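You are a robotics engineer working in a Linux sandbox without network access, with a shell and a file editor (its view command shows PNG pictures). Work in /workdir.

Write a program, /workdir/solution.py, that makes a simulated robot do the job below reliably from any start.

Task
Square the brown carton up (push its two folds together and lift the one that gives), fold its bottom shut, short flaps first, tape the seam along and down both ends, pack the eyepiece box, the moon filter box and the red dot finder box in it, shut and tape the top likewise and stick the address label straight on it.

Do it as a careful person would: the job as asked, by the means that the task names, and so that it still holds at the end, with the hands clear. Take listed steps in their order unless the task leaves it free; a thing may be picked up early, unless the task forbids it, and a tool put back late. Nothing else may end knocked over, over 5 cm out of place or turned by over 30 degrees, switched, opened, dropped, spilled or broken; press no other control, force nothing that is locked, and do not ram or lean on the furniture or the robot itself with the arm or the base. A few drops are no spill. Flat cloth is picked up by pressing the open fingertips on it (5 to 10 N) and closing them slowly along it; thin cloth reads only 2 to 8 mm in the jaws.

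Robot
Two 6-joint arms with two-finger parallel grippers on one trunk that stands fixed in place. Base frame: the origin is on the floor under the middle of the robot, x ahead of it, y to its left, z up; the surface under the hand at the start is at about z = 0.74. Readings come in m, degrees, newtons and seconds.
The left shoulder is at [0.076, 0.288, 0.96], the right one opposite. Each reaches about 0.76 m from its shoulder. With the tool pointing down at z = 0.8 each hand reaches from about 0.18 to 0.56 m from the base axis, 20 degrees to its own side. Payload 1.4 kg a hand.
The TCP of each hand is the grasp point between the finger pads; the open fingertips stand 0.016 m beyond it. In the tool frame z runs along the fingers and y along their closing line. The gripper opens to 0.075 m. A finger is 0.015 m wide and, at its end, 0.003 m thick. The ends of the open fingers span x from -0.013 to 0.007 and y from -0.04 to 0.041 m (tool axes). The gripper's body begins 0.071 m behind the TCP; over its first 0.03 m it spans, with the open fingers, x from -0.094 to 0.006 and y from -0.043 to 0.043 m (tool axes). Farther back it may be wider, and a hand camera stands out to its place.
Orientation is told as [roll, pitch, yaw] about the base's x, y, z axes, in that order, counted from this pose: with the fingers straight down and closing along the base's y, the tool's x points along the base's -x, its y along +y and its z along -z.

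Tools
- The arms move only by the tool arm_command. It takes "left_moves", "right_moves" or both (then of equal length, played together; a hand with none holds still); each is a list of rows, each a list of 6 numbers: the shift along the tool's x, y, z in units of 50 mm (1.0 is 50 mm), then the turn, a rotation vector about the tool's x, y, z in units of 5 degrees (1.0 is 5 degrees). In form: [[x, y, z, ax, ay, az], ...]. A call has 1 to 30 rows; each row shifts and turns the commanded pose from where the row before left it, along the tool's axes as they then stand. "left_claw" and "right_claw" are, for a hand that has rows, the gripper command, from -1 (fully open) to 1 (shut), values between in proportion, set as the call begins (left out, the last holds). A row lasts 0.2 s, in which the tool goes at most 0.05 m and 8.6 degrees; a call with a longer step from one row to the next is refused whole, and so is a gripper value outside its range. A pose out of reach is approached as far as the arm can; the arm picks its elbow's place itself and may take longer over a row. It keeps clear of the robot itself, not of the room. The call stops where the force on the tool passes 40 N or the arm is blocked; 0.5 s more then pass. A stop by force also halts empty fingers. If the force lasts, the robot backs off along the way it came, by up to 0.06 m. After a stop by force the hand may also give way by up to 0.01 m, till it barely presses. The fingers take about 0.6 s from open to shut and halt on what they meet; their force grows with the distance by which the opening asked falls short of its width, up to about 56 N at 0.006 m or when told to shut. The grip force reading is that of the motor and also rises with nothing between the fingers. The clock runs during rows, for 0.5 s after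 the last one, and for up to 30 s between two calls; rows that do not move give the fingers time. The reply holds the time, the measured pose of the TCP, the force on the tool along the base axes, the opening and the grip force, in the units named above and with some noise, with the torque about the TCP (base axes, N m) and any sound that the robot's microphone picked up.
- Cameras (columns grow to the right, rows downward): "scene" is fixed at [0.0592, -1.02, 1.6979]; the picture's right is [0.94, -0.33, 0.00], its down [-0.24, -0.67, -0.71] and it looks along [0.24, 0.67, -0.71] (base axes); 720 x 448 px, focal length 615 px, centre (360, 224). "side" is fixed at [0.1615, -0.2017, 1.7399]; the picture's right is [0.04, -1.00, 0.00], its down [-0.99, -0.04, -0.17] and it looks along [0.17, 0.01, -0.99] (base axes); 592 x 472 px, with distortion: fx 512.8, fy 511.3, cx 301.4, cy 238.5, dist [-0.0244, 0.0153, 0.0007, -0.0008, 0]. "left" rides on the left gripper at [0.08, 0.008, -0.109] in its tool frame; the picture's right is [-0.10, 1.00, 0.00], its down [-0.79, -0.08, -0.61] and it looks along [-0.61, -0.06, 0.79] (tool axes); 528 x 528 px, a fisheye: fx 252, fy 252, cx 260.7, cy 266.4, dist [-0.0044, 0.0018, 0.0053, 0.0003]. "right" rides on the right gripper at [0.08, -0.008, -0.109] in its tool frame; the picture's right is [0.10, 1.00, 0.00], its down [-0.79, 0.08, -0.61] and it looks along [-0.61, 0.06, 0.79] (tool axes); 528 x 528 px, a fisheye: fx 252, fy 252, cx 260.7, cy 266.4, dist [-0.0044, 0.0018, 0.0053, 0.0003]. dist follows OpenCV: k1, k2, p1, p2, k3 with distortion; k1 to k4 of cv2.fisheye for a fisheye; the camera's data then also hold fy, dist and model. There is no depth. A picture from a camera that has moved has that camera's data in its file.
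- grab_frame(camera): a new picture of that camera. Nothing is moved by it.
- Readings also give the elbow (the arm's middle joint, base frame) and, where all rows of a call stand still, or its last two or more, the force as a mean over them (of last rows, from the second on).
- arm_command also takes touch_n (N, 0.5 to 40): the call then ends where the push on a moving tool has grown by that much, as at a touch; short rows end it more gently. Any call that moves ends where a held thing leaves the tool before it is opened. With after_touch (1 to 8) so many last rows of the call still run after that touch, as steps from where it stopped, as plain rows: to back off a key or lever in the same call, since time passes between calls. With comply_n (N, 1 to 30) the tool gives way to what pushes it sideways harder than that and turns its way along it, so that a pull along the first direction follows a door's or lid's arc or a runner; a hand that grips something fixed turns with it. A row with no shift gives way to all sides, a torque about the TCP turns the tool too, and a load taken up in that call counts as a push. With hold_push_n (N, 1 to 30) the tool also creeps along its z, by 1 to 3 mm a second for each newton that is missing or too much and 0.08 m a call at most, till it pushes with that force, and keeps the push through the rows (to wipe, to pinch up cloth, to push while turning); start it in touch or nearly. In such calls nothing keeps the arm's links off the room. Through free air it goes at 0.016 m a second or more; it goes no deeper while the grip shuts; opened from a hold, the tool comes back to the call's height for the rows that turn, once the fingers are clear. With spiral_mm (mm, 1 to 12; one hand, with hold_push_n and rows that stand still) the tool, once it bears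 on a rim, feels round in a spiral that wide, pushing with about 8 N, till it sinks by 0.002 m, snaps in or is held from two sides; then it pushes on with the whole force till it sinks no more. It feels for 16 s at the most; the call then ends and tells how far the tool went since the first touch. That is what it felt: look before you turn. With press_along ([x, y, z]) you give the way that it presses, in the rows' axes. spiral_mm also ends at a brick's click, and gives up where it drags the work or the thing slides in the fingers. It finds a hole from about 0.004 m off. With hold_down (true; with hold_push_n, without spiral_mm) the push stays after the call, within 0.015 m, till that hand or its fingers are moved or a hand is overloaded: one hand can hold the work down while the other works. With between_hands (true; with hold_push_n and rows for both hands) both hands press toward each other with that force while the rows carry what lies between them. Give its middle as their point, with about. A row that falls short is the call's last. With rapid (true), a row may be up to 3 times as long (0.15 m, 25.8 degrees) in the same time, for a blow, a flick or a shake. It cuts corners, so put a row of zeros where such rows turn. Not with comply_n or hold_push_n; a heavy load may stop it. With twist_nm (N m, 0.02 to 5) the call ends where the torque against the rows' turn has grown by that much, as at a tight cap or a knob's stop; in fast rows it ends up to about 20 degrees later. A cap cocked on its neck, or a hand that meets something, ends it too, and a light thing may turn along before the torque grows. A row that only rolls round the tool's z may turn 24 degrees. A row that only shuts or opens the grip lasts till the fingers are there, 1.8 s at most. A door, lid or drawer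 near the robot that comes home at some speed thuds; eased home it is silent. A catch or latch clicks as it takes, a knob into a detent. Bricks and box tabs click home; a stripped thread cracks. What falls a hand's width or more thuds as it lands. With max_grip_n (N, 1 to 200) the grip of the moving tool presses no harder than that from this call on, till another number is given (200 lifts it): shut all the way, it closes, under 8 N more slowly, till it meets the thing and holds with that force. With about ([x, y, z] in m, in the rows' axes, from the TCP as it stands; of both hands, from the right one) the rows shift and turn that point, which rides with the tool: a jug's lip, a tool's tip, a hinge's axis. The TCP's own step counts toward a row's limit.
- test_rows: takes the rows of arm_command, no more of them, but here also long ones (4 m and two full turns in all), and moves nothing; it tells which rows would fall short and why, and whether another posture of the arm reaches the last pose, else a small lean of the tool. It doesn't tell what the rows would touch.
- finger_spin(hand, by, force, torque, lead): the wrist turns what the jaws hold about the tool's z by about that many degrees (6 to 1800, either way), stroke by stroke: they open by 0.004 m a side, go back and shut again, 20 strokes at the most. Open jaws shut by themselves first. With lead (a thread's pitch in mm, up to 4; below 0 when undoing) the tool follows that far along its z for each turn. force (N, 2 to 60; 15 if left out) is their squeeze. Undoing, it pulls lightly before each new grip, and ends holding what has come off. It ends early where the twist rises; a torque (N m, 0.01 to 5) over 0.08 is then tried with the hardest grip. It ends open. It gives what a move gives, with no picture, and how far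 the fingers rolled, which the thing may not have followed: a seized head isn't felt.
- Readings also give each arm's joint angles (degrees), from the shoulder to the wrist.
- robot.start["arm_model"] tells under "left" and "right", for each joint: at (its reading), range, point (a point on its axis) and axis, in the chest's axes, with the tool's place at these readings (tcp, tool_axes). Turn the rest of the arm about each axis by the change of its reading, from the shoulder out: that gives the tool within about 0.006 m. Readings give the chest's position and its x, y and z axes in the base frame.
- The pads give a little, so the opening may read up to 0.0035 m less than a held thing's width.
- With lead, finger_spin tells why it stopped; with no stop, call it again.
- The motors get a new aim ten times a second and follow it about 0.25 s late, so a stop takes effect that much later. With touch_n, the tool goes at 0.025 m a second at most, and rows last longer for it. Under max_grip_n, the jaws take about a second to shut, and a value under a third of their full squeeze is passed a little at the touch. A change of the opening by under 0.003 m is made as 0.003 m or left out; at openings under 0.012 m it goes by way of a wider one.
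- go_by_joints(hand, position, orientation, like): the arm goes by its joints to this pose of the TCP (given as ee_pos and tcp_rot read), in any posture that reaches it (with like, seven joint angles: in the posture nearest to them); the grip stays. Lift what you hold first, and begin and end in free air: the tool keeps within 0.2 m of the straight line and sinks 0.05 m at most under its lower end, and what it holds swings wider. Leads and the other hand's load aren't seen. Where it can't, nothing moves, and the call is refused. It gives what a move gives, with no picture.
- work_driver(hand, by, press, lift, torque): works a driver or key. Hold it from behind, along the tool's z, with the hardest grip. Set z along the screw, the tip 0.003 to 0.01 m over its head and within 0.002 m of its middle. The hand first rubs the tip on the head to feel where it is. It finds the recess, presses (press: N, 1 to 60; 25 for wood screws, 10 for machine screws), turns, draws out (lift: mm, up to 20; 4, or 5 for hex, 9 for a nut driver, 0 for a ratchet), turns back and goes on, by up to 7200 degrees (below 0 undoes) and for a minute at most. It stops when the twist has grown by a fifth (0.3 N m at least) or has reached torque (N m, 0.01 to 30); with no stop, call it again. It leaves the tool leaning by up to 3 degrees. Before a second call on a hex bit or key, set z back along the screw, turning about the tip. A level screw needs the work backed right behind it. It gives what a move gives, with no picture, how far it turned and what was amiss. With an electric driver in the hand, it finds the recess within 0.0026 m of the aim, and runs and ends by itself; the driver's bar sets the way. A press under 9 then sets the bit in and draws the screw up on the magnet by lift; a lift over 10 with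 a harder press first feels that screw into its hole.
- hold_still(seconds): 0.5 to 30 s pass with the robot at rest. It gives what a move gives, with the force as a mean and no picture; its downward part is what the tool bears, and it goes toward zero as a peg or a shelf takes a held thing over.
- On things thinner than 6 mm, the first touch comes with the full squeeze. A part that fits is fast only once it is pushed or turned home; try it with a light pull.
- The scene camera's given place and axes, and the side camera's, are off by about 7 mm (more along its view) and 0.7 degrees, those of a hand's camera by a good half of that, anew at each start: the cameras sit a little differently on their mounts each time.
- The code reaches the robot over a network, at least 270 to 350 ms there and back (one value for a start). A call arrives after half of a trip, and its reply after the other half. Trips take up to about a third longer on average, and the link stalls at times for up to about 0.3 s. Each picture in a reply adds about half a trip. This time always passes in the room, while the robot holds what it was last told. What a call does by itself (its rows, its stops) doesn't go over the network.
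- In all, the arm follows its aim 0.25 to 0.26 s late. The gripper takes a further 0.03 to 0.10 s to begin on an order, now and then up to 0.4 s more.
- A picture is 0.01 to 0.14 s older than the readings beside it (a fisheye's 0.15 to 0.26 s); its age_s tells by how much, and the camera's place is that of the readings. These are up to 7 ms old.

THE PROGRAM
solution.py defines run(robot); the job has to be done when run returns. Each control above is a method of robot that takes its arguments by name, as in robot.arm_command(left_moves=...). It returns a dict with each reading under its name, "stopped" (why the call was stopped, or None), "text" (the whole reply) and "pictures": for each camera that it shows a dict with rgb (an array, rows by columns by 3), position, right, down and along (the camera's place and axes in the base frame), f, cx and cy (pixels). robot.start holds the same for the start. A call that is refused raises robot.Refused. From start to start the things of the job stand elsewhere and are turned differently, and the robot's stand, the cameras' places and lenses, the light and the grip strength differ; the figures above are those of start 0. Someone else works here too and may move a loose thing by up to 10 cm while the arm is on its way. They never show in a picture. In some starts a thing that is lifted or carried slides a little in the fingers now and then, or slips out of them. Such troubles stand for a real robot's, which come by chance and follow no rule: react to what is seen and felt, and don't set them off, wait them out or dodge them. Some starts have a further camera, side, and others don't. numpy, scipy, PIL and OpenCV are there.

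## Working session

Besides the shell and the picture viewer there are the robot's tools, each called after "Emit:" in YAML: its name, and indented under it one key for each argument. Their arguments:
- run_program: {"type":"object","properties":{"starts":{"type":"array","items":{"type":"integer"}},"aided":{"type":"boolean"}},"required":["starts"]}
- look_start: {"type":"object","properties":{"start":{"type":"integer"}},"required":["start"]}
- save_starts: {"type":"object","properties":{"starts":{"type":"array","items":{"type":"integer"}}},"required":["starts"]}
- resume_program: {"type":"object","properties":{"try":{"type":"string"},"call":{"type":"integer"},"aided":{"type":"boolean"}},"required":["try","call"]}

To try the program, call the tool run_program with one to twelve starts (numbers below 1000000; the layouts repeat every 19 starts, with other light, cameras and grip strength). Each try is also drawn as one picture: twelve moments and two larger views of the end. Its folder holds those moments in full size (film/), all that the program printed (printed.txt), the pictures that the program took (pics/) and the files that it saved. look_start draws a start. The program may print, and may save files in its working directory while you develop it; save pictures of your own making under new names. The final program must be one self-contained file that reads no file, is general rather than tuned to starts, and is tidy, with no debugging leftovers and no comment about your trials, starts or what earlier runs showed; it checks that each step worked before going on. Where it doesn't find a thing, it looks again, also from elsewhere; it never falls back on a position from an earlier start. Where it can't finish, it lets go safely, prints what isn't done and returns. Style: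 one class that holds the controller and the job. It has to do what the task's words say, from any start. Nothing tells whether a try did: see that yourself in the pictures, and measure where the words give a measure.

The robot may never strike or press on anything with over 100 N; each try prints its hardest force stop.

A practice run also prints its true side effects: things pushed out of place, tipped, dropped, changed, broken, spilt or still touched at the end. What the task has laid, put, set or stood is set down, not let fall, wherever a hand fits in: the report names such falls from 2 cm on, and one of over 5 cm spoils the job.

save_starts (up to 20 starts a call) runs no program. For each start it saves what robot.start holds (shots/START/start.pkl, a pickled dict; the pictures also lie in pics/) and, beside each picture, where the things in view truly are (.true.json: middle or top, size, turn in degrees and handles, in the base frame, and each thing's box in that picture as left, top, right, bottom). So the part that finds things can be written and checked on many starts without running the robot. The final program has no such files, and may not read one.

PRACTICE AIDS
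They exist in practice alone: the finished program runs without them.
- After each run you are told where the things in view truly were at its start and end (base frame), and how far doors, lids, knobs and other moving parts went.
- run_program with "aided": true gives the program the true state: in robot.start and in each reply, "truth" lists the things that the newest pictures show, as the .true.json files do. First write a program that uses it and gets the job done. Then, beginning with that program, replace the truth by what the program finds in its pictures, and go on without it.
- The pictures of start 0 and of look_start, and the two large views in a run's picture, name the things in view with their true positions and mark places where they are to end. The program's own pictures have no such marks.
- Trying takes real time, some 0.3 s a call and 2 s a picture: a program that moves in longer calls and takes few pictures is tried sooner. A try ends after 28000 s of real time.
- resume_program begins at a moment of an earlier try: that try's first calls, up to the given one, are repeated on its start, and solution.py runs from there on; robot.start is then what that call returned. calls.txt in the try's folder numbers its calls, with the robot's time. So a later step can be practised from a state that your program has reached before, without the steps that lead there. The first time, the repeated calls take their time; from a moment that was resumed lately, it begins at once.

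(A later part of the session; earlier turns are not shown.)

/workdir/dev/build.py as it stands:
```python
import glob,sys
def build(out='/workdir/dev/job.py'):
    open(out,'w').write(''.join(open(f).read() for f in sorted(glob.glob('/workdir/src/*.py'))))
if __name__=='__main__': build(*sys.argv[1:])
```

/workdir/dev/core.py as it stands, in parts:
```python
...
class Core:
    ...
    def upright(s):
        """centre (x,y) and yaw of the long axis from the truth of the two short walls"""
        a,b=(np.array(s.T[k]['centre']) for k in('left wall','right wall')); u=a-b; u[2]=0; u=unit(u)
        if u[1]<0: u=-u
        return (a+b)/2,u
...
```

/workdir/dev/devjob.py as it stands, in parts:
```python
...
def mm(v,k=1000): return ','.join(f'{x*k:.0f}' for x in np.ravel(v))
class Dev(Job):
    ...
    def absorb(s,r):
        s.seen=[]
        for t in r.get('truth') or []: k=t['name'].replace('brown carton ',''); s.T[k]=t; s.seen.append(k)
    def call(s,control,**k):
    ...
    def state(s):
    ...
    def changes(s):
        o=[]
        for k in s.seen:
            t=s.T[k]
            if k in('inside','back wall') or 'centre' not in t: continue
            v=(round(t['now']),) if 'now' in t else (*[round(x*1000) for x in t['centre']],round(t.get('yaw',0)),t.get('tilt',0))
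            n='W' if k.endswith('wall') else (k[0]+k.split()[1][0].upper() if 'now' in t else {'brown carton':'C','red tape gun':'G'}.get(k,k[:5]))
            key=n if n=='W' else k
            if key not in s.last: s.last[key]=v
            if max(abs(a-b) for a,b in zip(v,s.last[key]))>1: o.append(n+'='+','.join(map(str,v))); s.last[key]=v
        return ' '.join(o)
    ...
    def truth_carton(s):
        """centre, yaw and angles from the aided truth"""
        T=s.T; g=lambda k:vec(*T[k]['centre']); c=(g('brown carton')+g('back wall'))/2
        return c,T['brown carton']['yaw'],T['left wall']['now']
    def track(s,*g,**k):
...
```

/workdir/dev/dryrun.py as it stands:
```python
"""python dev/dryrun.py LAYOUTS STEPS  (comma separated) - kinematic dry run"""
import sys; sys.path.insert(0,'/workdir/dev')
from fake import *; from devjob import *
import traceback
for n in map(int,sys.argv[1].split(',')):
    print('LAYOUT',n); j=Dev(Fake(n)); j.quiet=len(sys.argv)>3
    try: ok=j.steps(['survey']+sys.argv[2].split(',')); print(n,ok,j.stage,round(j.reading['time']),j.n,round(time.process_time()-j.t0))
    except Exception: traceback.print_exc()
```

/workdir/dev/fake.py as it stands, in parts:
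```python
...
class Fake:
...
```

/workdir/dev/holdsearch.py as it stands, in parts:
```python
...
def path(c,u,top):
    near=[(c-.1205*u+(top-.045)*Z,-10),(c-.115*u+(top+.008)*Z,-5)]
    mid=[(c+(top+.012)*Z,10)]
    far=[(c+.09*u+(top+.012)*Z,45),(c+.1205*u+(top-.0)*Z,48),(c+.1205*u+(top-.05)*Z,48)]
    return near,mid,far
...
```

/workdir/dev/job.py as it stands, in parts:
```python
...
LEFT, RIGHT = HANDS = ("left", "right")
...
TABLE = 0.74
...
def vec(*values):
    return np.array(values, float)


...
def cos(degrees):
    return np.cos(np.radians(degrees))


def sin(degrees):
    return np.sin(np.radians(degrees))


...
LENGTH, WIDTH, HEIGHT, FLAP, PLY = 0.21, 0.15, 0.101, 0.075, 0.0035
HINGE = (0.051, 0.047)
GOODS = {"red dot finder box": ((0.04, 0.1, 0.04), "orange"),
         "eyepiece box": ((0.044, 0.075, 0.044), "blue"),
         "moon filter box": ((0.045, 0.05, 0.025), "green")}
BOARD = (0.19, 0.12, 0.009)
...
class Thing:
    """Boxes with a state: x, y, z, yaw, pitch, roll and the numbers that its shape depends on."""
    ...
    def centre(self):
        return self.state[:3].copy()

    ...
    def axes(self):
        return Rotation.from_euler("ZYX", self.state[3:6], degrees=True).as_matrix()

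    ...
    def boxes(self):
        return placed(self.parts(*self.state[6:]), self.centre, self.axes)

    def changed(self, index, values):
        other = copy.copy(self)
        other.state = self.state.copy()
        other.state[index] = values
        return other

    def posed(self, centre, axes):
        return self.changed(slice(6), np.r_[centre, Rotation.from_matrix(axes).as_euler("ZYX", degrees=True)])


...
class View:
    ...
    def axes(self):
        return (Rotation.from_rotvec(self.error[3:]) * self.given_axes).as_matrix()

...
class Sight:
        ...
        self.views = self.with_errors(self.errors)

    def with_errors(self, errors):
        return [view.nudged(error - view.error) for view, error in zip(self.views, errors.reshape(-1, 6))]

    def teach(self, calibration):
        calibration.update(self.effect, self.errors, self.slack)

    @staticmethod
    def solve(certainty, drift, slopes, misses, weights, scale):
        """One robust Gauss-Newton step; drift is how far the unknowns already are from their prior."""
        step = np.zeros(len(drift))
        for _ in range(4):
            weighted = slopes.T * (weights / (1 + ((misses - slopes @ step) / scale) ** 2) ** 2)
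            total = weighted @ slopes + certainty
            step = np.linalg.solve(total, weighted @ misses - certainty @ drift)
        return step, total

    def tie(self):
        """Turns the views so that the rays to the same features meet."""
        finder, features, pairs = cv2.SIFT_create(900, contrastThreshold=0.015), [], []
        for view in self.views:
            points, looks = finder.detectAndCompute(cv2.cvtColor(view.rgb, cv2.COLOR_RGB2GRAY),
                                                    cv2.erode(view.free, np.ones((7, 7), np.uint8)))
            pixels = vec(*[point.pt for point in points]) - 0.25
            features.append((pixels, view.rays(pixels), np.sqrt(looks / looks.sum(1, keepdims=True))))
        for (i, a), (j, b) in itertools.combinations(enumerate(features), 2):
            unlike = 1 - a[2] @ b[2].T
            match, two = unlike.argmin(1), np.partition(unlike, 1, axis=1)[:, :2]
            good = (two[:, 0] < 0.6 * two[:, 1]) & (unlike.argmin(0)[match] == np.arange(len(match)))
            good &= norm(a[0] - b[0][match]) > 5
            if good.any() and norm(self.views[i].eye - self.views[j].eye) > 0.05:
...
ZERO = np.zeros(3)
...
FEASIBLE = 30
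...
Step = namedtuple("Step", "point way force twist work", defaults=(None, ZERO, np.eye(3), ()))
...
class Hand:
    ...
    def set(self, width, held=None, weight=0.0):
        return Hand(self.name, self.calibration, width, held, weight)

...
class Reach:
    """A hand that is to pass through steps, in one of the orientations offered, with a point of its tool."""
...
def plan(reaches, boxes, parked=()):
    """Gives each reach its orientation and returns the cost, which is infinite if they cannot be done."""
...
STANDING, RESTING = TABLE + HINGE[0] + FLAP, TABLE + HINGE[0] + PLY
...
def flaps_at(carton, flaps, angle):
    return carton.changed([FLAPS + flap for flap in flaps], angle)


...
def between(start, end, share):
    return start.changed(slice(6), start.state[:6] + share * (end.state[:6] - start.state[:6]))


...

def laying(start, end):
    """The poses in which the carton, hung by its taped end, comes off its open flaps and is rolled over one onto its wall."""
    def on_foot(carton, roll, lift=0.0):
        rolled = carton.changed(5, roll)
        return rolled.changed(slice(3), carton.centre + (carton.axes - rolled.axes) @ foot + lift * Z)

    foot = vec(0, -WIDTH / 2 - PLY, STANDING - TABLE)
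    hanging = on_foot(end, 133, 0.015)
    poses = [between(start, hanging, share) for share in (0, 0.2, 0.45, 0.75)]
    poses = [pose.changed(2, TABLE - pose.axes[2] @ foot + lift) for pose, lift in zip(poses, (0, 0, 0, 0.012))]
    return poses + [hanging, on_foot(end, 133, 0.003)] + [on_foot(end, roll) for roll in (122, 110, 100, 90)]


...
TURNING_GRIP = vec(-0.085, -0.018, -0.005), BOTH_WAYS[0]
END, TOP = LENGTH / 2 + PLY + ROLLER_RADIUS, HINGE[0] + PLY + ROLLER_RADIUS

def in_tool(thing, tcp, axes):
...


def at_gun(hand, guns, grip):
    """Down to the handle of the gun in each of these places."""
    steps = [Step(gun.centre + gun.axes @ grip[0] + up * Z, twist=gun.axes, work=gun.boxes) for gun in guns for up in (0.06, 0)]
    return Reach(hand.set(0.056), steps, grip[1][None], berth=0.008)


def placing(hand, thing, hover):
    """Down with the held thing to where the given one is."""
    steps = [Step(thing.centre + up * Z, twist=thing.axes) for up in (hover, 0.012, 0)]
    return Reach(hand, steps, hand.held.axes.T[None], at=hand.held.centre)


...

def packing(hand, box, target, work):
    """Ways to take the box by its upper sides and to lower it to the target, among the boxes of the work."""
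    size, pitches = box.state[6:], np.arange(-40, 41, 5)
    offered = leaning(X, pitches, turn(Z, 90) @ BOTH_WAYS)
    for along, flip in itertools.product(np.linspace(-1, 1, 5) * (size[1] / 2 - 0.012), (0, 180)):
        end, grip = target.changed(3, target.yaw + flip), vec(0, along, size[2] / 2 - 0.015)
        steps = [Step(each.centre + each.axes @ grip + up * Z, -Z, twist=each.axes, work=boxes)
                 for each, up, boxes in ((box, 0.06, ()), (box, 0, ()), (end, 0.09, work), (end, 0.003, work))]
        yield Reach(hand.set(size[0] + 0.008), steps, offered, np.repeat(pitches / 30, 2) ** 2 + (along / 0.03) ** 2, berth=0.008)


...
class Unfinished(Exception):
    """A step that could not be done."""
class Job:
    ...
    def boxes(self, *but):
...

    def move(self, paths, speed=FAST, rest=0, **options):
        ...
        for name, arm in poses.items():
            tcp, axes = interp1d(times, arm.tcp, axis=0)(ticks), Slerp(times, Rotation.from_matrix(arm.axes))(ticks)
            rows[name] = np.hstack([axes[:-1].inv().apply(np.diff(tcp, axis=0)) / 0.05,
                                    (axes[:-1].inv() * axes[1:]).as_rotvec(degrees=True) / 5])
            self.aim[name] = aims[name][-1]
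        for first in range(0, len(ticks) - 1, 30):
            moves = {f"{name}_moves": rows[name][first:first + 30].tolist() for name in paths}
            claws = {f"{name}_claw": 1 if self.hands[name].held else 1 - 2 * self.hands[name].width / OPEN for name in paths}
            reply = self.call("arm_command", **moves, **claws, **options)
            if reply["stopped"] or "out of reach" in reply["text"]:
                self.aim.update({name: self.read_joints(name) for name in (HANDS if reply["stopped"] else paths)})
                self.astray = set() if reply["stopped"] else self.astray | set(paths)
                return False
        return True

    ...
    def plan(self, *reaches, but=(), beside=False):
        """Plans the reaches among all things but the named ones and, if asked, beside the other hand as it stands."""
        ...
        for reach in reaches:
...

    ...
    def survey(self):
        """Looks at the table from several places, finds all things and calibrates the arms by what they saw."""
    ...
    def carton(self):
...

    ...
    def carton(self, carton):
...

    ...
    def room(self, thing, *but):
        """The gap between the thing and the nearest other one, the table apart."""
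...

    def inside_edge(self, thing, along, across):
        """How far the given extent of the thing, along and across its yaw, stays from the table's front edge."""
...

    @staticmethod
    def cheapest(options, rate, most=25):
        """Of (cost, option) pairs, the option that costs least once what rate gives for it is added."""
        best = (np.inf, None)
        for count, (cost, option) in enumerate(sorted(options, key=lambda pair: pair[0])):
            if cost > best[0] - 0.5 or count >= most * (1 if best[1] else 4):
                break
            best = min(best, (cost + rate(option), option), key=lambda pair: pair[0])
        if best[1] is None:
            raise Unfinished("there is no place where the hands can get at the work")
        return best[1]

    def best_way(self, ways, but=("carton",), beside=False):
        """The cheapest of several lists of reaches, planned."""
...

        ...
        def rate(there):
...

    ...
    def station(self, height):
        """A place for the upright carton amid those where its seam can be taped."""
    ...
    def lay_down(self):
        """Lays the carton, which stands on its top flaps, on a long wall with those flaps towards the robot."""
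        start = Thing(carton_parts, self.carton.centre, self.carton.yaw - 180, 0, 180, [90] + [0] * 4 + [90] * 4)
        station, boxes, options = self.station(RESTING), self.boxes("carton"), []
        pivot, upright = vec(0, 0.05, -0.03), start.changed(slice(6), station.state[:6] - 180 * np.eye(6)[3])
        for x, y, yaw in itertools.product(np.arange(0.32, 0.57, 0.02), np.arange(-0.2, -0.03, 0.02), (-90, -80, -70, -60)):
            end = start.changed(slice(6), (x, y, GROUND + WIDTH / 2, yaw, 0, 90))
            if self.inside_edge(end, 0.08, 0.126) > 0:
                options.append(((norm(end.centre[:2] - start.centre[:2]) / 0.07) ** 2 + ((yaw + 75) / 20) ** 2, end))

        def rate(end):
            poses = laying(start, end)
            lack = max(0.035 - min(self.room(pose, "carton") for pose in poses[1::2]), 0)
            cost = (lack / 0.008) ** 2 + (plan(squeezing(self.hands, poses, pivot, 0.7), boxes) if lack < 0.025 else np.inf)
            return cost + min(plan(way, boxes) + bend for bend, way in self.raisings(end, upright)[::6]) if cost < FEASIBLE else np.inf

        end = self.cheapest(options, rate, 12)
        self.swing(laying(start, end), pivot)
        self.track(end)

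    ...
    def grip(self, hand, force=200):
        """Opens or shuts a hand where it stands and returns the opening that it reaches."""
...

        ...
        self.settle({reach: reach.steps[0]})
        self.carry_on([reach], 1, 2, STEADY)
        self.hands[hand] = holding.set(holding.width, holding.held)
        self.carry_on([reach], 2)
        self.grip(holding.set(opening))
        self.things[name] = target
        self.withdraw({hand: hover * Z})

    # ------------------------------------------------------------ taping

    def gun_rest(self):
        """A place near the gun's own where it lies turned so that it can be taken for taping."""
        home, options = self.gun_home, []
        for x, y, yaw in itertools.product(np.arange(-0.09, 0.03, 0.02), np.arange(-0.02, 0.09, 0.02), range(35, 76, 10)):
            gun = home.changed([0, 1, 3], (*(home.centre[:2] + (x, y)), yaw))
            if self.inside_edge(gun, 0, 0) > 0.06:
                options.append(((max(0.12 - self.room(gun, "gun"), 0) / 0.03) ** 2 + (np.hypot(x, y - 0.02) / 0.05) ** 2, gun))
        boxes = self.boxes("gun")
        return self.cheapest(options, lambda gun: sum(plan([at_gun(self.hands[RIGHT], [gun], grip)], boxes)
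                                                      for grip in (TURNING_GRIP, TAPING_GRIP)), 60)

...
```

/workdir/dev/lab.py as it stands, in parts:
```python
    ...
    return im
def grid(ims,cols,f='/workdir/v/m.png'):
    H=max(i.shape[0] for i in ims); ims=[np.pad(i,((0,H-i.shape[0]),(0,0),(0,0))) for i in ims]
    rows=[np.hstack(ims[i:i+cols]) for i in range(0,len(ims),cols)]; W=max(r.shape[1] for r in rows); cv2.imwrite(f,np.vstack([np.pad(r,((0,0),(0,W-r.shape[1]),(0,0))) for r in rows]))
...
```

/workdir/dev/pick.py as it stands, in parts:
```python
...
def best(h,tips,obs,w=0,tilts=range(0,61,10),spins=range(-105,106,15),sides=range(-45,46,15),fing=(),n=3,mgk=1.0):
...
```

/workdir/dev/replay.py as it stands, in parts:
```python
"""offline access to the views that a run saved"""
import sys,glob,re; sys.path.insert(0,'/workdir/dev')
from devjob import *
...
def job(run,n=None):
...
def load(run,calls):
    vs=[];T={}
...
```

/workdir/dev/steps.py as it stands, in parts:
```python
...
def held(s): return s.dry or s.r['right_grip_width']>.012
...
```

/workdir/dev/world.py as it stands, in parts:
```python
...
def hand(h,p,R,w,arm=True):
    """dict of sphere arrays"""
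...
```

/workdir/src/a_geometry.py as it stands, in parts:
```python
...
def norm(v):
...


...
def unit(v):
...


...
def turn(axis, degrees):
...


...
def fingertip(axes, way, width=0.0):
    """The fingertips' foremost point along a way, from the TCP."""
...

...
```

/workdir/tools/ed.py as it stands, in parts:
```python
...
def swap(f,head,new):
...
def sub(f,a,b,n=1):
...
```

View /workdir/runs/061_start4/film.png

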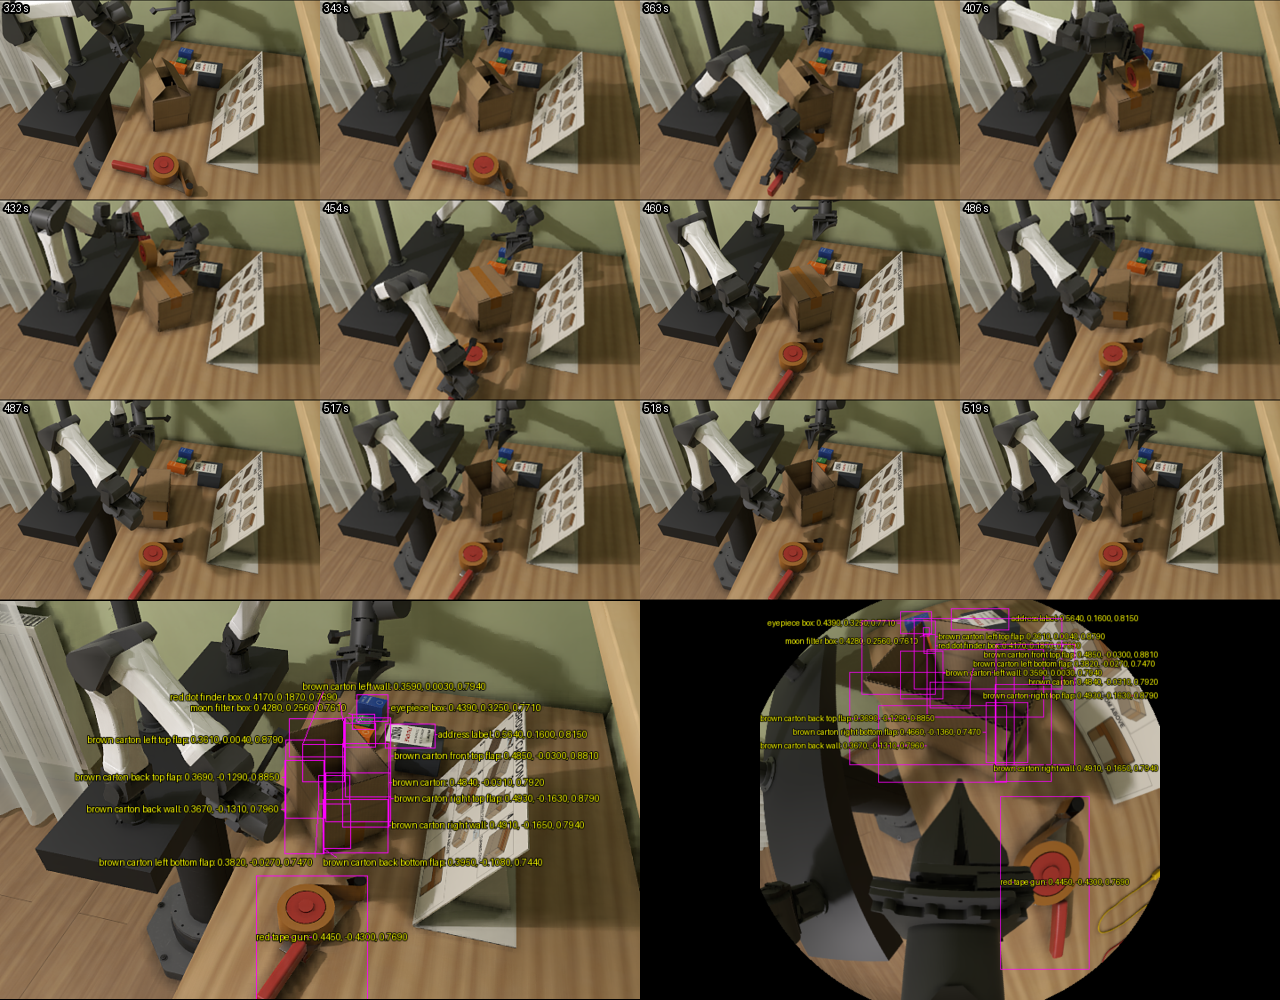

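```bash
cd /workdir; cat > /tmp/a.py <<'E'
import sys; sys.path.insert(0,'/workdir/dev')
from replay import *
run=sys.argv[1]; a,b=map(int,sys.argv[2:4])
j=job(run); L=[]
f=open(f'/workdir/runs/{run}/log.pkl','rb')
while 1:
    try: L.append(pickle.load(f))
    except EOFError: break
T={}
for n,c,aim,r in L:
    for t in r.get('truth') or []: T[t['name'].replace('brown carton ','')]=t
    if not a<=n<=b or c!='arm_command': continue
    j.reading=r; g=lambda k:vec(*T[k]['centre'])
    c=(g('brown carton')+g('back wall'))/2; y=unit(g('brown carton')-g('back wall')); x=unit(g('left wall')-g('right wall')); z=np.cross(x,y)
    A=np.column_stack([x,y,z])
    if dot(z,g('front top flap')-g('brown carton'))<0: A[:,2]*=-1
    o=f'{n} c {mm(c)} tilt {T["brown carton"].get("tilt")} '
    for h in HANDS:
        arm=j.arm(h); s=np.sign((arm.tcp-c)@x); tip=arm.tcp+fingertip(arm.axes,-s*x)
        o+=f' |{h[0]} tip {mm((tip-c)@A)} z {mm(arm.axes[:,2]@A,100)} x {mm(arm.axes[:,0]@A,100)} F {mm(vec(*r[h+"_force"])@A,1)}'
    print(o, [k for k in ('left wall','right wall','back wall') if k not in [t['name'].replace('brown carton ','') for t in r['truth']]])
E
python /tmp/a.py 061_start4 240 247; python /tmp/a.py 060_start4 238 260
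```

```text
240 c 422,-118,866 tilt 90  |l tip 136,55,-29 z -71,37,59 x 26,-63,72 F 0,-0,-0 |r tip -134,50,-29 z 57,-67,45 x 43,-21,-87 F 1,-1,1 ['back wall']
241 c 420,-116,867 tilt 90  |l tip 104,52,-35 z -72,35,58 x 24,-63,72 F 8,1,-1 |r tip -103,48,-28 z 59,-65,45 x 41,-22,-88 F -5,0,0 []
242 c 420,-116,867 tilt 90  |l tip 104,52,-35 z -72,35,58 x 24,-63,72 F 8,-0,-0 |r tip -103,48,-28 z 59,-65,45 x 41,-22,-88 F -7,-0,-0 []
243 c 406,-118,878 tilt 97  |l tip 104,52,-35 z -70,26,65 x 29,-71,63 F 7,1,2 |r tip -103,49,-28 z 61,-69,35 x 40,-9,-91 F -8,-1,1 []
244 c 392,-123,887 tilt 109  |l tip 104,53,-35 z -73,8,67 x 33,-80,48 F 6,1,1 |r tip -104,48,-28 z 66,-70,21 x 42,13,-90 F -7,-2,1 []
245 c 343,-138,893 tilt 157  |l tip 102,57,-27 z -74,-52,45 x 43,-85,-24 F 5,-1,1 |r tip -105,48,-26 z 73,-57,-33 x 42,80,-46 F -7,-1,0 []
246 c 390,-118,818 tilt 180  |l tip 75,163,50 z -83,-56,15 x 36,-72,-57 F 2,-1,2 |r tip -106,134,56 z 78,-40,-45 x 44,91,-9 F -1,-1,-1 []
247 c 390,-118,818 tilt 180  |l tip 71,156,48 z -85,-54,15 x 34,-72,-59 F 0,1,0 |r tip -105,125,58 z 79,-40,-44 x 43,91,-10 F -1,1,-0 []
239 c 422,-118,866 tilt 90  |l tip 135,55,-29 z -71,37,59 x 25,-63,72 F 0,-0,-1 |r tip -133,50,-29 z 57,-67,45 x 43,-21,-88 F 1,1,0 ['back wall']
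240 c 422,-118,866 tilt 90  |l tip 135,55,-29 z -71,37,59 x 25,-63,72 F -0,-0,-1 |r tip -133,50,-29 z 57,-67,45 x 43,-21,-88 F 2,1,-1 ['back wall']
241 c 420,-117,866 tilt 90  |l tip 105,53,-35 z -72,35,58 x 24,-64,72 F 4,-0,1 |r tip -103,47,-28 z 59,-66,44 x 41,-21,-88 F -6,0,1 []
242 c 347,-149,818 tilt 180  |l tip 80,115,-83 z -77,-57,32 x 24,-72,-65 F 2,1,1 |r tip -110,96,-61 z 66,-41,-61 x 41,90,-18 F 0,-0,1 []
243 c 347,-149,818 tilt 180  |l tip 114,52,-140 z -73,-62,33 x 32,-72,-61 F -2,-1,0 |r tip -152,47,-112 z 63,-43,-63 x 43,89,-19 F 2,0,1 []
244 c 347,-149,818 tilt 180  |l tip 111,183,-49 z -70,-73,2 x 22,-23,-95 F -3,0,-1 |r tip -130,141,15 z 55,-69,-45 x 32,68,-66 F -1,0,-1 []
248 c 347,-149,818 tilt 180  |l tip 76,176,8 z -51,-83,-28 x 12,25,-96 F 1,-0,-0 |r tip -100,144,37 z 30,-70,-64 x 79,58,-24 F -2,-0,0 ['back wall']
252 c 347,-149,818 tilt 180  |l tip -20,110,126 z -83,-15,-54 x 55,-10,-83 F -1,1,-0 |r tip -213,189,120 z -12,-90,-43 x 76,22,-62 F -0,-1,-0 []
253 c 347,-149,818 tilt 180  |l tip -20,110,126 z -83,-15,-54 x 55,-10,-83 F -0,1,-0 |r tip -214,195,119 z -14,-89,-44 x 76,20,-62 F -1,0,0 []
254 c 347,-149,818 tilt 180  |l tip -20,109,126 z -83,-15,-54 x 55,-10,-83 F 0,1,0 |r tip -212,194,117 z -14,-89,-44 x 76,20,-62 F -2,1,0 []
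```

```bash
cd /workdir; cat tools/ed.py
python - <<'E'
import sys; sys.path.insert(0,'/workdir/tools')
from ed import *
swap('e_strokes','def laying','''def laying(start, end):
    """The poses in which the carton, tilted onto one of its open flaps, is drawn along and then rolled over that flap."""
    def on_foot(share, roll, lift=0.0):
        pose = between(start, end, share).changed(5, roll)
        return pose.changed(slice(3), (1 - share) * feet[0] + share * feet[1] - pose.axes @ foot + lift * Z)

    foot = vec(0, -WIDTH / 2 - PLY, STANDING - TABLE)
    feet = [(carton.centre + carton.axes @ foot) * (X + Y) + TABLE * Z for carton in (start, end)]
    return [on_foot(*pose) for pose in ((0, 180), (0.15, 170), (0.55, 164), (1, 160), (1, 150, -0.002), (1, 138, -0.003),
                                        (1, 126, -0.003), (1, 113), (1, 100), (1, 90))]
''')
sub('g_job','pivot, upright = vec(0, 0.05, -0.03)','pivot, upright = vec(0, 0.035, -0.02)')
E
python dev/build.py; echo "060_start4 238" > dev/resume.txt; grep -n "def " tools/ed.py | head -0; timeout 500 python dev/dryrun.py 4 square,stand_up,shut,turn_over | tail -8
```

```text
"""helpers for editing src: swap(file, 'def name', new_text) replaces one def/class block"""
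import re
def swap(f,head,new):
    p='/workdir/src/'+f; L=open(p).read().split('\n')
    idx=[i for i,l in enumerate(L) if l.strip().startswith(head+'(') or l.strip().startswith(head+':')]; assert len(idx)==1,(head,idx)
    i=idx[0]; ind=len(L[i])-len(L[i].lstrip()); j=i+1
    while j<len(L) and (not L[j].strip() or len(L[j])-len(L[j].lstrip())>ind): j+=1
    while not L[j-1].strip(): j-=1
    while L[i-1].strip().startswith('@'): i-=1
    if not new.strip():
        while j<len(L) and not L[j].strip(): j+=1
    L[i:j]=new.strip('\n').split('\n') if new.strip() else []
    open(p,'w').write('\n'.join(L))
def sub(f,a,b,n=1):
    p='/workdir/'+('' if '/' in f else 'src/')+f; s=open(p).read(); assert s.count(a)>=1 and (n!=1 or s.count(a)==1),(a,s.count(a)); open(p,'w').write(s.replace(a,b))
def add(f,new): open('/workdir/src/'+f,'a').write(new)
== 28 square t=54 cpu=10 wall=10
  28 stand_ l3.8/t42a-0c-0 r0.2/t18a180c-104
== 45 stand_up t=82 cpu=14 wall=14
== 45 shut t=82 cpu=14 wall=14
  45 swing l1.3/t54a101c61 r1.2/t63a-100c-169
  66 stand_ l2.1/t35a-0c-0 r0.4/t27a-150c93
== 82 turn_over t=137 cpu=27 wall=27
4 True turn_over 137 82 27Traceback (most recent call last):
  File "<stdin>", line 3, in <module>
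  File "/workdir/tools/ed.py", line 4, in swap
    p='/workdir/src/'+f; L=open(p).read().split('\n')
                           ~~~~^^^
FileNotFoundError: [Errno 2] No such file or directory: '/workdir/src/e_strokes'
```

```bash
cd /workdir; python - <<'E'
s=open('/workdir/tools/ed.py').read()
s=s.replace("p='/workdir/src/'+f; L=","p=path(f); L=").replace("p='/workdir/'+('' if '/' in f else 'src/')+f;","p=path(f);").replace("open('/workdir/src/'+f,'a')","open(path(f),'a')")
s+='''def path(f):
    import glob
    return '/workdir/'+f if '/' in f else glob.glob('/workdir/src/'+f+'*')[0]
'''
open('/workdir/tools/ed.py','w').write(s)
E
python - <<'E'
import sys; sys.path.insert(0,'/workdir/tools')
from ed import *
swap('e','def laying','''def laying(start, end):
    """The poses in which the carton, tilted onto one of its open flaps, is drawn along and then rolled over that flap."""
    def on_foot(share, roll, lift=0.0):
        pose = between(start, end, share).changed(5, roll)
        return pose.changed(slice(3), (1 - share) * feet[0] + share * feet[1] - pose.axes @ foot + lift * Z)

    foot = vec(0, -WIDTH / 2 - PLY, STANDING - TABLE)
    feet = [(carton.centre + carton.axes @ foot) * (X + Y) + TABLE * Z for carton in (start, end)]
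    return [on_foot(*pose) for pose in ((0, 180), (0.15, 170), (0.55, 164), (1, 160), (1, 150, -0.002), (1, 138, -0.003),
                                        (1, 126, -0.003), (1, 113), (1, 100), (1, 90))]
''')
sub('g','pivot, upright = vec(0, 0.05, -0.03)','pivot, upright = vec(0, 0.035, -0.02)')
E
python dev/build.py; timeout 500 python dev/dryrun.py 4 square,stand_up,shut,turn_over | tail -4
```

```text
  45 swing l1.3/t54a101c61 r1.2/t63a-100c-169
  66 stand_ l1.9/t28a-0c-0 r0.4/t27a-150c78
== 84 turn_over t=140 cpu=23 wall=23
4 True turn_over 140 84 23
```

```bash
cd /workdir; python - <<'E'
import sys; sys.path.insert(0,'/workdir/tools')
from ed import *
swap('e','def at_gun','''def taking(hand, things, grip):
    """Down to the grip (a place and an orientation in the thing's frame) on the thing in each of these poses."""
    steps = [Step(thing.centre + thing.axes @ grip[0] + up * Z, twist=thing.axes, work=thing.boxes) for thing in things for up in (0.06, 0)]
    return Reach(hand, steps, grip[1][None], berth=0.008)
''')
swap('e','def placing','''def placing(hand, things):
    """The held thing through these poses."""
    return Reach(hand, [Step(thing.centre, twist=thing.axes) for thing in things], hand.held.axes.T[None], at=hand.held.centre, berth=0.008)


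def raised(thing, height):
    return thing.changed(2, thing.centre[2] + height)
''')
swap('e','def packing','''def box_grips(size):
    """Grips on the upper sides of a box, near one of its ends, so that the hand's camera can stay outside the carton."""
    for lean, inset, flip in itertools.product((0, 8, 16), (0.014, 0.024), turn(Z, vec(0, 180))):
        yield flip @ vec(0, size[1] / 2 - inset, size[2] / 2 + 0.003 + 0.0002 * lean), flip @ turn(X, lean) @ np.column_stack([Y, X, -Z])


def stowing(hand, carton, along, floor):
    """Ways to lower the held box into the carton, lying across it, each after what it costs."""
    size, facing = hand.held.state[6:], np.sign(hand.held.axes[0, 1])
    for side, gap, tilt in itertools.product((-1, 1), (0.008, 0.016, 0.03), range(-24, 25, 6)):
        across = side * (WIDTH / 2 - size[1] / 2 - gap)
        z = floor + size[2] / 2 * cos(tilt) + size[0] / 2 * abs(sin(tilt))
        poses = [hand.held.changed(slice(6), (*(carton.centre + carton.axes @ vec(along, across - side * back, 0))[:2], height,
                                              carton.yaw + 90 - 90 * side * facing, tilt, 0))
                 for back, height in ((0.015, 0.975), (0, 0.87), (0, z + 0.012))]
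        yield (tilt / 12) ** 2 + (0.01 / gap) ** 2, [placing(hand, poses)]
''')
sub('g','at_gun(self.hands[RIGHT], ','taking(self.hands[RIGHT].set(0.056), ',0)
E
python dev/build.py; cat > /tmp/a.py <<'E'
import sys; sys.path.insert(0,'/workdir/dev')
from fake import *; from devjob import *
for n in map(int,sys.argv[1].split(',')):
    j=Dev(Fake(n)); j.survey(); j.things['gun']=j.gun_rest(); j.carton=flaps_at(j.station(RESTING),range(4,8),90); c=j.carton
    o=f'{n} st {mm(c.centre[:2])} y{c.yaw:.0f}'; t0=time.time()
    for name,along,floor in (('red dot finder box',-.028,.751),('eyepiece box',.026,.751),('moon filter box',0,.795)):
        box=j.things[name]; best=(np.inf,); pk=np.inf; pl=np.inf
        for g in box_grips(box.state[6:]):
            h=j.hands[LEFT].set(box.state[6]+.01); c1=plan([taking(h,[box],g)],j.boxes(name)); pk=min(pk,c1)
            hh=h.set(box.state[6]+.006,in_tool(Thing(solid,ZERO,shape=box.state[6:]),*g))
            for c0,way in stowing(hh,c,along,floor):
                if c0+min(c1,0)>=best[0]: continue
                c2=plan(way,j.boxes(name)); pl=min(pl,c0+c2)
                if c0+c1+c2<best[0]: s=way[0].steps[-1]; best=(c0+c1+c2,c1,c2,np.degrees(np.arccos(-g[1][2,2])),g[0][1],box.posed(s.point,s.twist))
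        if len(best)>1:
            b=best[5]; j.things[name]=raised(b.changed(4,0),-.012); o+=f' |{best[0]:.1f} p{best[1]:.1f} s{best[2]:.1f} l{best[3]:.0f} g{best[4]*1000:.0f} b{((b.centre-c.centre)@c.axes)[1]*1000:.0f} t{b.state[4]:.0f}'
        else: o+=f' |none pick {pk:.1f} place {pl:.1f}'; del j.things[name]
    print(o,f'{time.time()-t0:.0f}s',flush=True)
E
(python /tmp/a.py 0,1,2,3,4,5,6,7,8,9 > /tmp/o1 &  python /tmp/a.py 10,11,12,13,14,15,16,17,18 > /tmp/o2; wait; cat /tmp/o1 /tmp/o2)
```

```text
0 st 440,-150 y123 |none pick 0.0 place inf |26.9 p0.0 s22.8 l0 g-13 b-8 t24 |none pick 12.8 place inf 5s
1 st 480,-190 y120 |none pick 0.0 place inf |none pick 3.1 place inf |none pick 0.0 place inf 5s
2 st 400,-100 y126 |4.4 p0.0 s0.0 l16 g-36 b-9 t24 |4.9 p0.0 s3.5 l16 g-24 b-21 t12 |2.7 p0.0 s0.1 l16 g11 b-34 t-18 6s
3 st 420,-100 y126 |4.4 p0.0 s0.0 l16 g36 b-9 t-24 |5.8 p0.0 s3.2 l16 g24 b-21 t-18 |3.2 p0.0 s0.5 l16 g11 b-34 t-18 6s
4 st 420,-80 y129 |5.1 p0.7 s0.0 l16 g-36 b-9 t24 |5.4 p0.0 s4.0 l8 g-24 b-22 t12 |2.6 p0.0 s0.3 l0 g-11 b-20 t18 6s
5 st 440,-130 y123 |none pick 0.0 place inf |11.6 p3.5 s5.5 l16 g24 b-21 t-18 |4.8 p0.0 s0.5 l16 g11 b-34 t-24 6s
6 st 420,-150 y120 |none pick 0.0 place inf |10.3 p0.3 s7.4 l16 g24 b-22 t-18 |6.0 p0.5 s1.1 l16 g11 b-34 t-24 6s
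7 st 520,-80 y132 |none pick 0.0 place inf |28.0 p0.0 s23.9 l0 g-13 b-7 t24 |none pick 0.0 place inf 6s
8 st 420,-80 y129 |4.4 p0.0 s0.0 l16 g-36 b-9 t24 |4.6 p0.0 s3.2 l16 g-24 b-22 t12 |2.6 p0.0 s0.3 l0 g-11 b-20 t18 6s
9 st 440,-130 y123 |none pick 0.0 place inf |8.1 p0.0 s5.5 l16 g-24 b-21 t18 |4.8 p0.0 s0.5 l16 g-11 b-34 t24 6s
10 st 460,-150 y123 |none pick 0.0 place inf |31.2 p0.0 s27.1 l8 g-24 b-8 t24 |none pick 0.0 place inf 5s
11 st 460,-90 y129 |none pick 0.0 place inf |6.2 p0.0 s3.5 l16 g-24 b-22 t18 |4.1 p0.0 s0.0 l0 g11 b-20 t-24 5s
12 st 420,-80 y129 |7.5 p0.1 s3.0 l8 g-26 b-9 t24 |5.4 p0.0 s4.0 l8 g-24 b-22 t12 |2.6 p0.0 s0.3 l0 g-11 b-20 t18 6s
13 st 420,-80 y129 |4.4 p0.0 s0.0 l16 g-36 b-9 t24 |4.8 p0.3 s3.2 l16 g-24 b-22 t12 |2.6 p0.0 s0.3 l0 g-11 b-20 t18 6s
14 st 360,-90 y126 |3.0 p0.0 s0.4 l16 g-36 b-9 t18 |11.1 p8.0 s1.7 l8 g13 b-21 t-12 |2.4 p0.0 s0.0 l0 g-11 b-20 t18 6s
15 st 400,-150 y120 |none pick 0.0 place inf |34.6 p25.3 s6.9 l0 g24 b-8 t-18 |4.1 p0.0 s0.0 l0 g11 b-20 t-24 6s
16 st 420,-80 y129 |4.4 p0.0 s0.0 l16 g-36 b-9 t24 |5.4 p0.0 s4.0 l8 g-24 b-22 t12 |2.6 p0.0 s0.3 l0 g-11 b-20 t18 6s
17 st 420,-120 y123 |none pick 0.0 place inf |6.8 p0.0 s4.1 l8 g-24 b-21 t18 |4.5 p0.4 s0.0 l0 g-11 b-20 t24 6s
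18 st 400,-70 y129 |6.7 p1.9 s2.2 l8 g36 b-9 t-18 |2.8 p0.0 s1.4 l8 g24 b-22 t-12 |2.4 p0.0 s0.0 l0 g11 b-20 t-18 6s
```

```bash
cd /workdir; cat > dev/maps.py <<'E'
import sys; sys.path.insert(0,'/workdir/dev')
from fake import *; from devjob import *
def draw(things,n,S=420):
    im=np.full((250,330,3),255,np.uint8); P=lambda p:(int(150-p[1]*S*.9+0),int(250-(p[0]-.12)*S*.9))
    for name,t in things.items():
        col={'carton':(0,100,160),'gun':(0,0,255),'red dot finder box':(0,140,255),'eyepiece box':(255,0,0),'moon filter box':(0,180,0)}.get(name,(90,90,90))
        for b in t.boxes:
            pts=np.array([P(b.centre+b.axes@(b.half*s)) for s in itertools.product((-1,1),repeat=3)]); cv2.polylines(im,[cv2.convexHull(pts)],True,col,1)
    for s in(1,-1): cv2.circle(im,P((.06,.3*s)),int(.525*S*.9),(200,150,200),1)
    cv2.putText(im,str(n),(4,16),0,.55,(0,0,0),2); cv2.rectangle(im,(0,0),(329,249),(0,0,0)); return im
if __name__=='__main__':
    ims=[]
    for n in map(int,sys.argv[1].split(',')):
        j=Dev(Fake(n)); j.survey(); j.things['gun']=j.gun_rest(); j.carton=j.station(RESTING); ims.append(draw(j.things,n))
    ims+=[ims[0]*0]*(-len(ims)%4); cv2.imwrite('/workdir/v/m.png',np.vstack([np.hstack(ims[i:i+4]) for i in range(0,len(ims),4)]))
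E
python dev/maps.py 0,1,5,6,7,9,10,11,15,17,4,14
```

```text
(no output)
```

View /workdir/v/m.png

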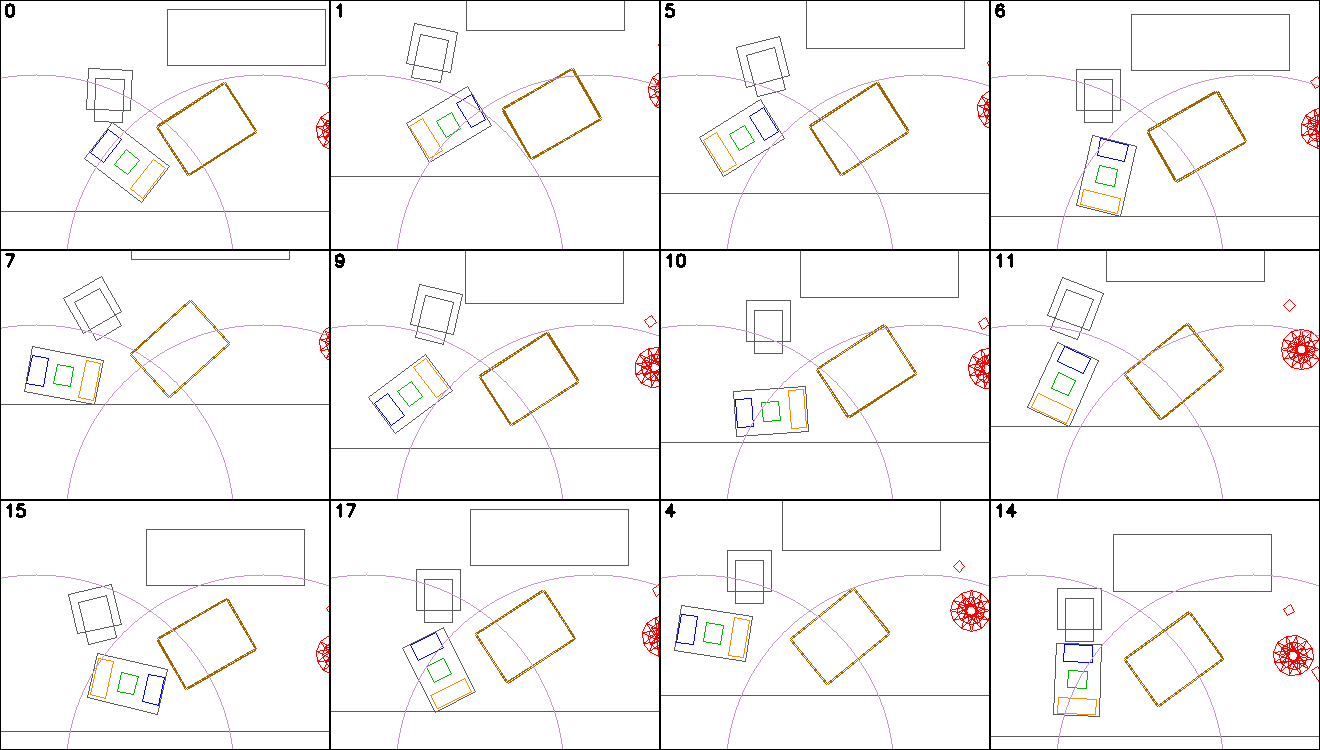

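```bash
cd /workdir; python - <<'E'
import sys; sys.path.insert(0,'/workdir/tools')
from ed import *
swap('e','def stowing','''def stowing(hand, carton, along, floor):
    """Ways to lower the held box into the carton, lying across it, each after what it costs."""
    size, facing = hand.held.state[6:], np.sign(hand.held.axes[0, 1])
    for side, gap, tilt in itertools.product((-1, 1), (0.008, 0.016), range(-21, 22, 6)):
        across = side * (WIDTH / 2 - size[1] / 2 - gap) * (floor == FLOOR)
        z = floor + size[2] / 2 * cos(tilt) + size[0] / 2 * abs(sin(tilt))
        poses = [hand.held.changed(slice(6), (*(carton.centre + carton.axes @ vec(along, across * share, 0))[:2], height,
                                              carton.yaw + 90 - 90 * side * facing, tilt + more * np.sign(tilt), 0))
                 for share, height, more in ((0.3, 0.975, 15), (1, 0.87, 6), (1, z + 0.012, 0))]
        yield (tilt / 12) ** 2 + (0.01 / gap) ** 2, [placing(hand, poses)]
''')
sub('e','END, TOP =','''FLOOR = TABLE + 3 * PLY
STOWAGE = {"red dot finder box": (-0.028, FLOOR), "eyepiece box": (0.026, FLOOR), "moon filter box": (0, FLOOR + 0.044)}
END, TOP =''')
sub('g','''    # ------------------------------------------------------------ taping
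''','''    # ------------------------------------------------------------ packing

    def box_ways(self, name, box, carton):
        """Ways to take a box, each with the cost of stowing it from that grip."""
        size, boxes, hand = box.state[6:], self.boxes(name, "carton") + carton.boxes, self.hands[LEFT]
        for grip in box_grips(size):
            holding = hand.set(size[0] + 0.006, in_tool(Thing(solid, ZERO, shape=size), *grip))
            cost = self.rated(stowing(holding, carton, *STOWAGE[name]), lambda way: plan(way, boxes), 32)[0]
            for flip in (0, 180):
                reach = taking(hand.set(size[0] + 0.012), [box.changed(3, box.yaw + flip)], grip)
                reach.dislike += cost
                yield reach

    def packing_cost(self, carton, names):
        cost = 0
        for name in names:
            boxes = self.boxes(name, "carton") + carton.boxes
            cost += min(plan([way], boxes) for way in self.box_ways(name, self.things[name], carton)) if cost < FEASIBLE else 0
        return cost

    def packing_place(self, names=STOWAGE):
        """A place for the open carton where the left hand can reach both the goods and its floor."""
        station, options = flaps_at(self.station(RESTING), range(4, 8), 90), []
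        for x, y, yaw in itertools.product(np.arange(0.3, 0.53, 0.02), np.arange(-0.17, 0.02, 0.02), (105, 120, 135)):
            carton = station.changed([0, 1, 3], (x, y, yaw))
            beyond = max(np.hypot(x - 0.06, y - 0.3) - 0.48, 0)
            if beyond < 0.08 and self.inside_edge(carton, 0.11, 0.08) > -0.01 and self.room(carton, "carton") > 0.02:
                lack = max(0.07 - self.room(carton, "carton"), 0)
                options.append(((beyond / 0.03) ** 2 + (lack / 0.025) ** 2 + (norm(carton.centre - station.centre) / 0.1) ** 2, carton))
        return self.cheapest(options, lambda carton: max(self.packing_cost(carton, names) - 3 * len(names), 0), 6)

    # ------------------------------------------------------------ taping
''')
swap('e','def box_grips','''def box_grips(size):
    """Grips on the upper sides of a box, near one of its ends, so that the hand's camera can stay outside the carton."""
    for lean, inset in ((0, 0.024), (8, 0.022), (16, 0.014)):
        yield vec(0, size[1] / 2 - inset, size[2] / 2 + 0.003 + 0.0002 * lean), turn(X, lean) @ np.column_stack([Y, X, -Z])
''')
swap('g','def cheapest','''    @staticmethod
    def rated(options, rate, most):
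        """Of (cost, option) pairs, the one that costs least once what rate gives for its option is added."""
        best = (np.inf, None)
        for count, (cost, option) in enumerate(sorted(options, key=lambda pair: pair[0])):
            if cost > best[0] - 0.5 or count >= most * (1 if best[1] else 4):
                break
            best = min(best, (cost + rate(option), option), key=lambda pair: pair[0])
        return best

    def cheapest(self, options, rate, most=25):
        best = self.rated(options, rate, most)[1]
        if best is None:
            raise Unfinished("there is no place where the hands can get at the work")
        return best
''')
E
python dev/build.py; cat > /tmp/a.py <<'E'
import sys; sys.path.insert(0,'/workdir/dev')
from fake import *; from devjob import *
from maps import draw
for n in map(int,sys.argv[1].split(',')):
    j=Dev(Fake(n)); j.survey(); j.things['gun']=j.gun_rest(); t0=time.time()
    try: j.carton=c=j.packing_place()
    except Unfinished: print(n,'no place'); continue
    o=f'{n} at {mm(c.centre[:2])} y{c.yaw:.0f} {time.time()-t0:.0f}s'
    for name in STOWAGE:
        box=j.things[name]; B=j.boxes(name)
        try: r,=j.best_way([[w] for w in j.box_ways(name,box,c)],[name])
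        except Unfinished: o+=' |none'; continue
        s=r.steps[1]; hh=r.hand.set(box.state[6]+.006,in_tool(box,s.point,s.twist@r.axes))
        cs,(w,)=j.rated(stowing(hh,c,*STOWAGE[name]),lambda way:plan(way,B),32); s=w.steps[-1]; b=box.posed(s.point,s.twist)
        j.things[name]=raised(b.changed(4,0),-.012); o+=f' |p{r.cost-r.dislike[0]:.1f} s{w.cost:.1f} l{np.degrees(np.arccos(-r.axes[2,2])):.0f} b{((b.centre-c.centre)@c.axes)[1]*1000:.0f} t{b.state[4]:.0f}'
    print(o,flush=True)
E
(python /tmp/a.py 0,1,2,3,4,5,6,7,8,9 > /tmp/o1 &  python /tmp/a.py 10,11,12,13,14,15,16,17,18 > /tmp/o2; wait; cat /tmp/o1 /tmp/o2)
```

```text
0 no place
1 no place
2 at 360,-90 y120 10s |p0.0 s0.0 l16 b-9 t3 |p0.0 s0.0 l8 b-22 t-3 |p0.0 s24.8 l8 b0 t9
3 at 360,-90 y120 10s |p0.0 s0.0 l16 b-9 t-3 |p0.0 s0.0 l16 b-22 t-3 |p0.0 s24.8 l8 b0 t9
4 no place
5 at 400,-90 y135 9s |p0.0 s0.0 l16 b-9 t-9 |p0.1 s0.0 l8 b-21 t-3 |p0.0 s24.8 l8 b0 t-9
6 at 320,-150 y105 10s |p0.0 s0.3 l16 b-9 t3 |p0.3 s0.1 l16 b-21 t-3 |p1.1 s24.8 l8 b0 t-9
7 at 480,-50 y105 6s |p0.0 s21.8 l0 b17 t-21 |p0.3 s4.2 l8 b21 t-15 |none
8 at 400,-50 y120 8s |p0.0 s0.0 l16 b-9 t3 |p0.0 s0.0 l16 b-22 t-3 |p0.0 s24.8 l8 b0 t9
9 at 380,-90 y135 9s |p0.0 s0.4 l16 b9 t-3 |p0.0 s0.0 l8 b-21 t3 |p0.0 s24.8 l8 b0 t9
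10 at 380,-150 y105 12s |p0.3 s1.1 l16 b-9 t9 |p0.0 s0.2 l8 b21 t-15 |p0.0 s25.5 l8 b0 t9
11 at 440,-50 y135 8s |p0.0 s0.0 l16 b-9 t-9 |p0.0 s0.0 l8 b-21 t-3 |p0.0 s24.8 l8 b0 t9
12 no place
13 at 400,-70 y120 9s |p0.0 s0.0 l16 b-9 t3 |p0.0 s0.0 l8 b-22 t3 |p0.0 s24.8 l8 b0 t-9
14 at 360,-90 y120 12s |p0.0 s0.0 l16 b-9 t3 |p8.5 s0.0 l8 b-22 t-3 |p0.5 s24.8 l8 b0 t9
15 no place
16 at 380,-50 y120 9s |p0.0 s0.0 l16 b-9 t3 |p0.0 s0.0 l8 b-22 t3 |p0.3 s24.8 l8 b0 t9
17 at 320,-130 y105 9s |p0.0 s8.8 l0 b-9 t9 |p0.2 s0.5 l8 b-21 t3 |p0.0 s24.8 l8 b0 t9
18 at 380,-70 y120 10s |p3.5 s0.1 l8 b-9 t-3 |p0.0 s0.0 l8 b-22 t-3 |p0.0 s24.8 l8 b0 t9
```

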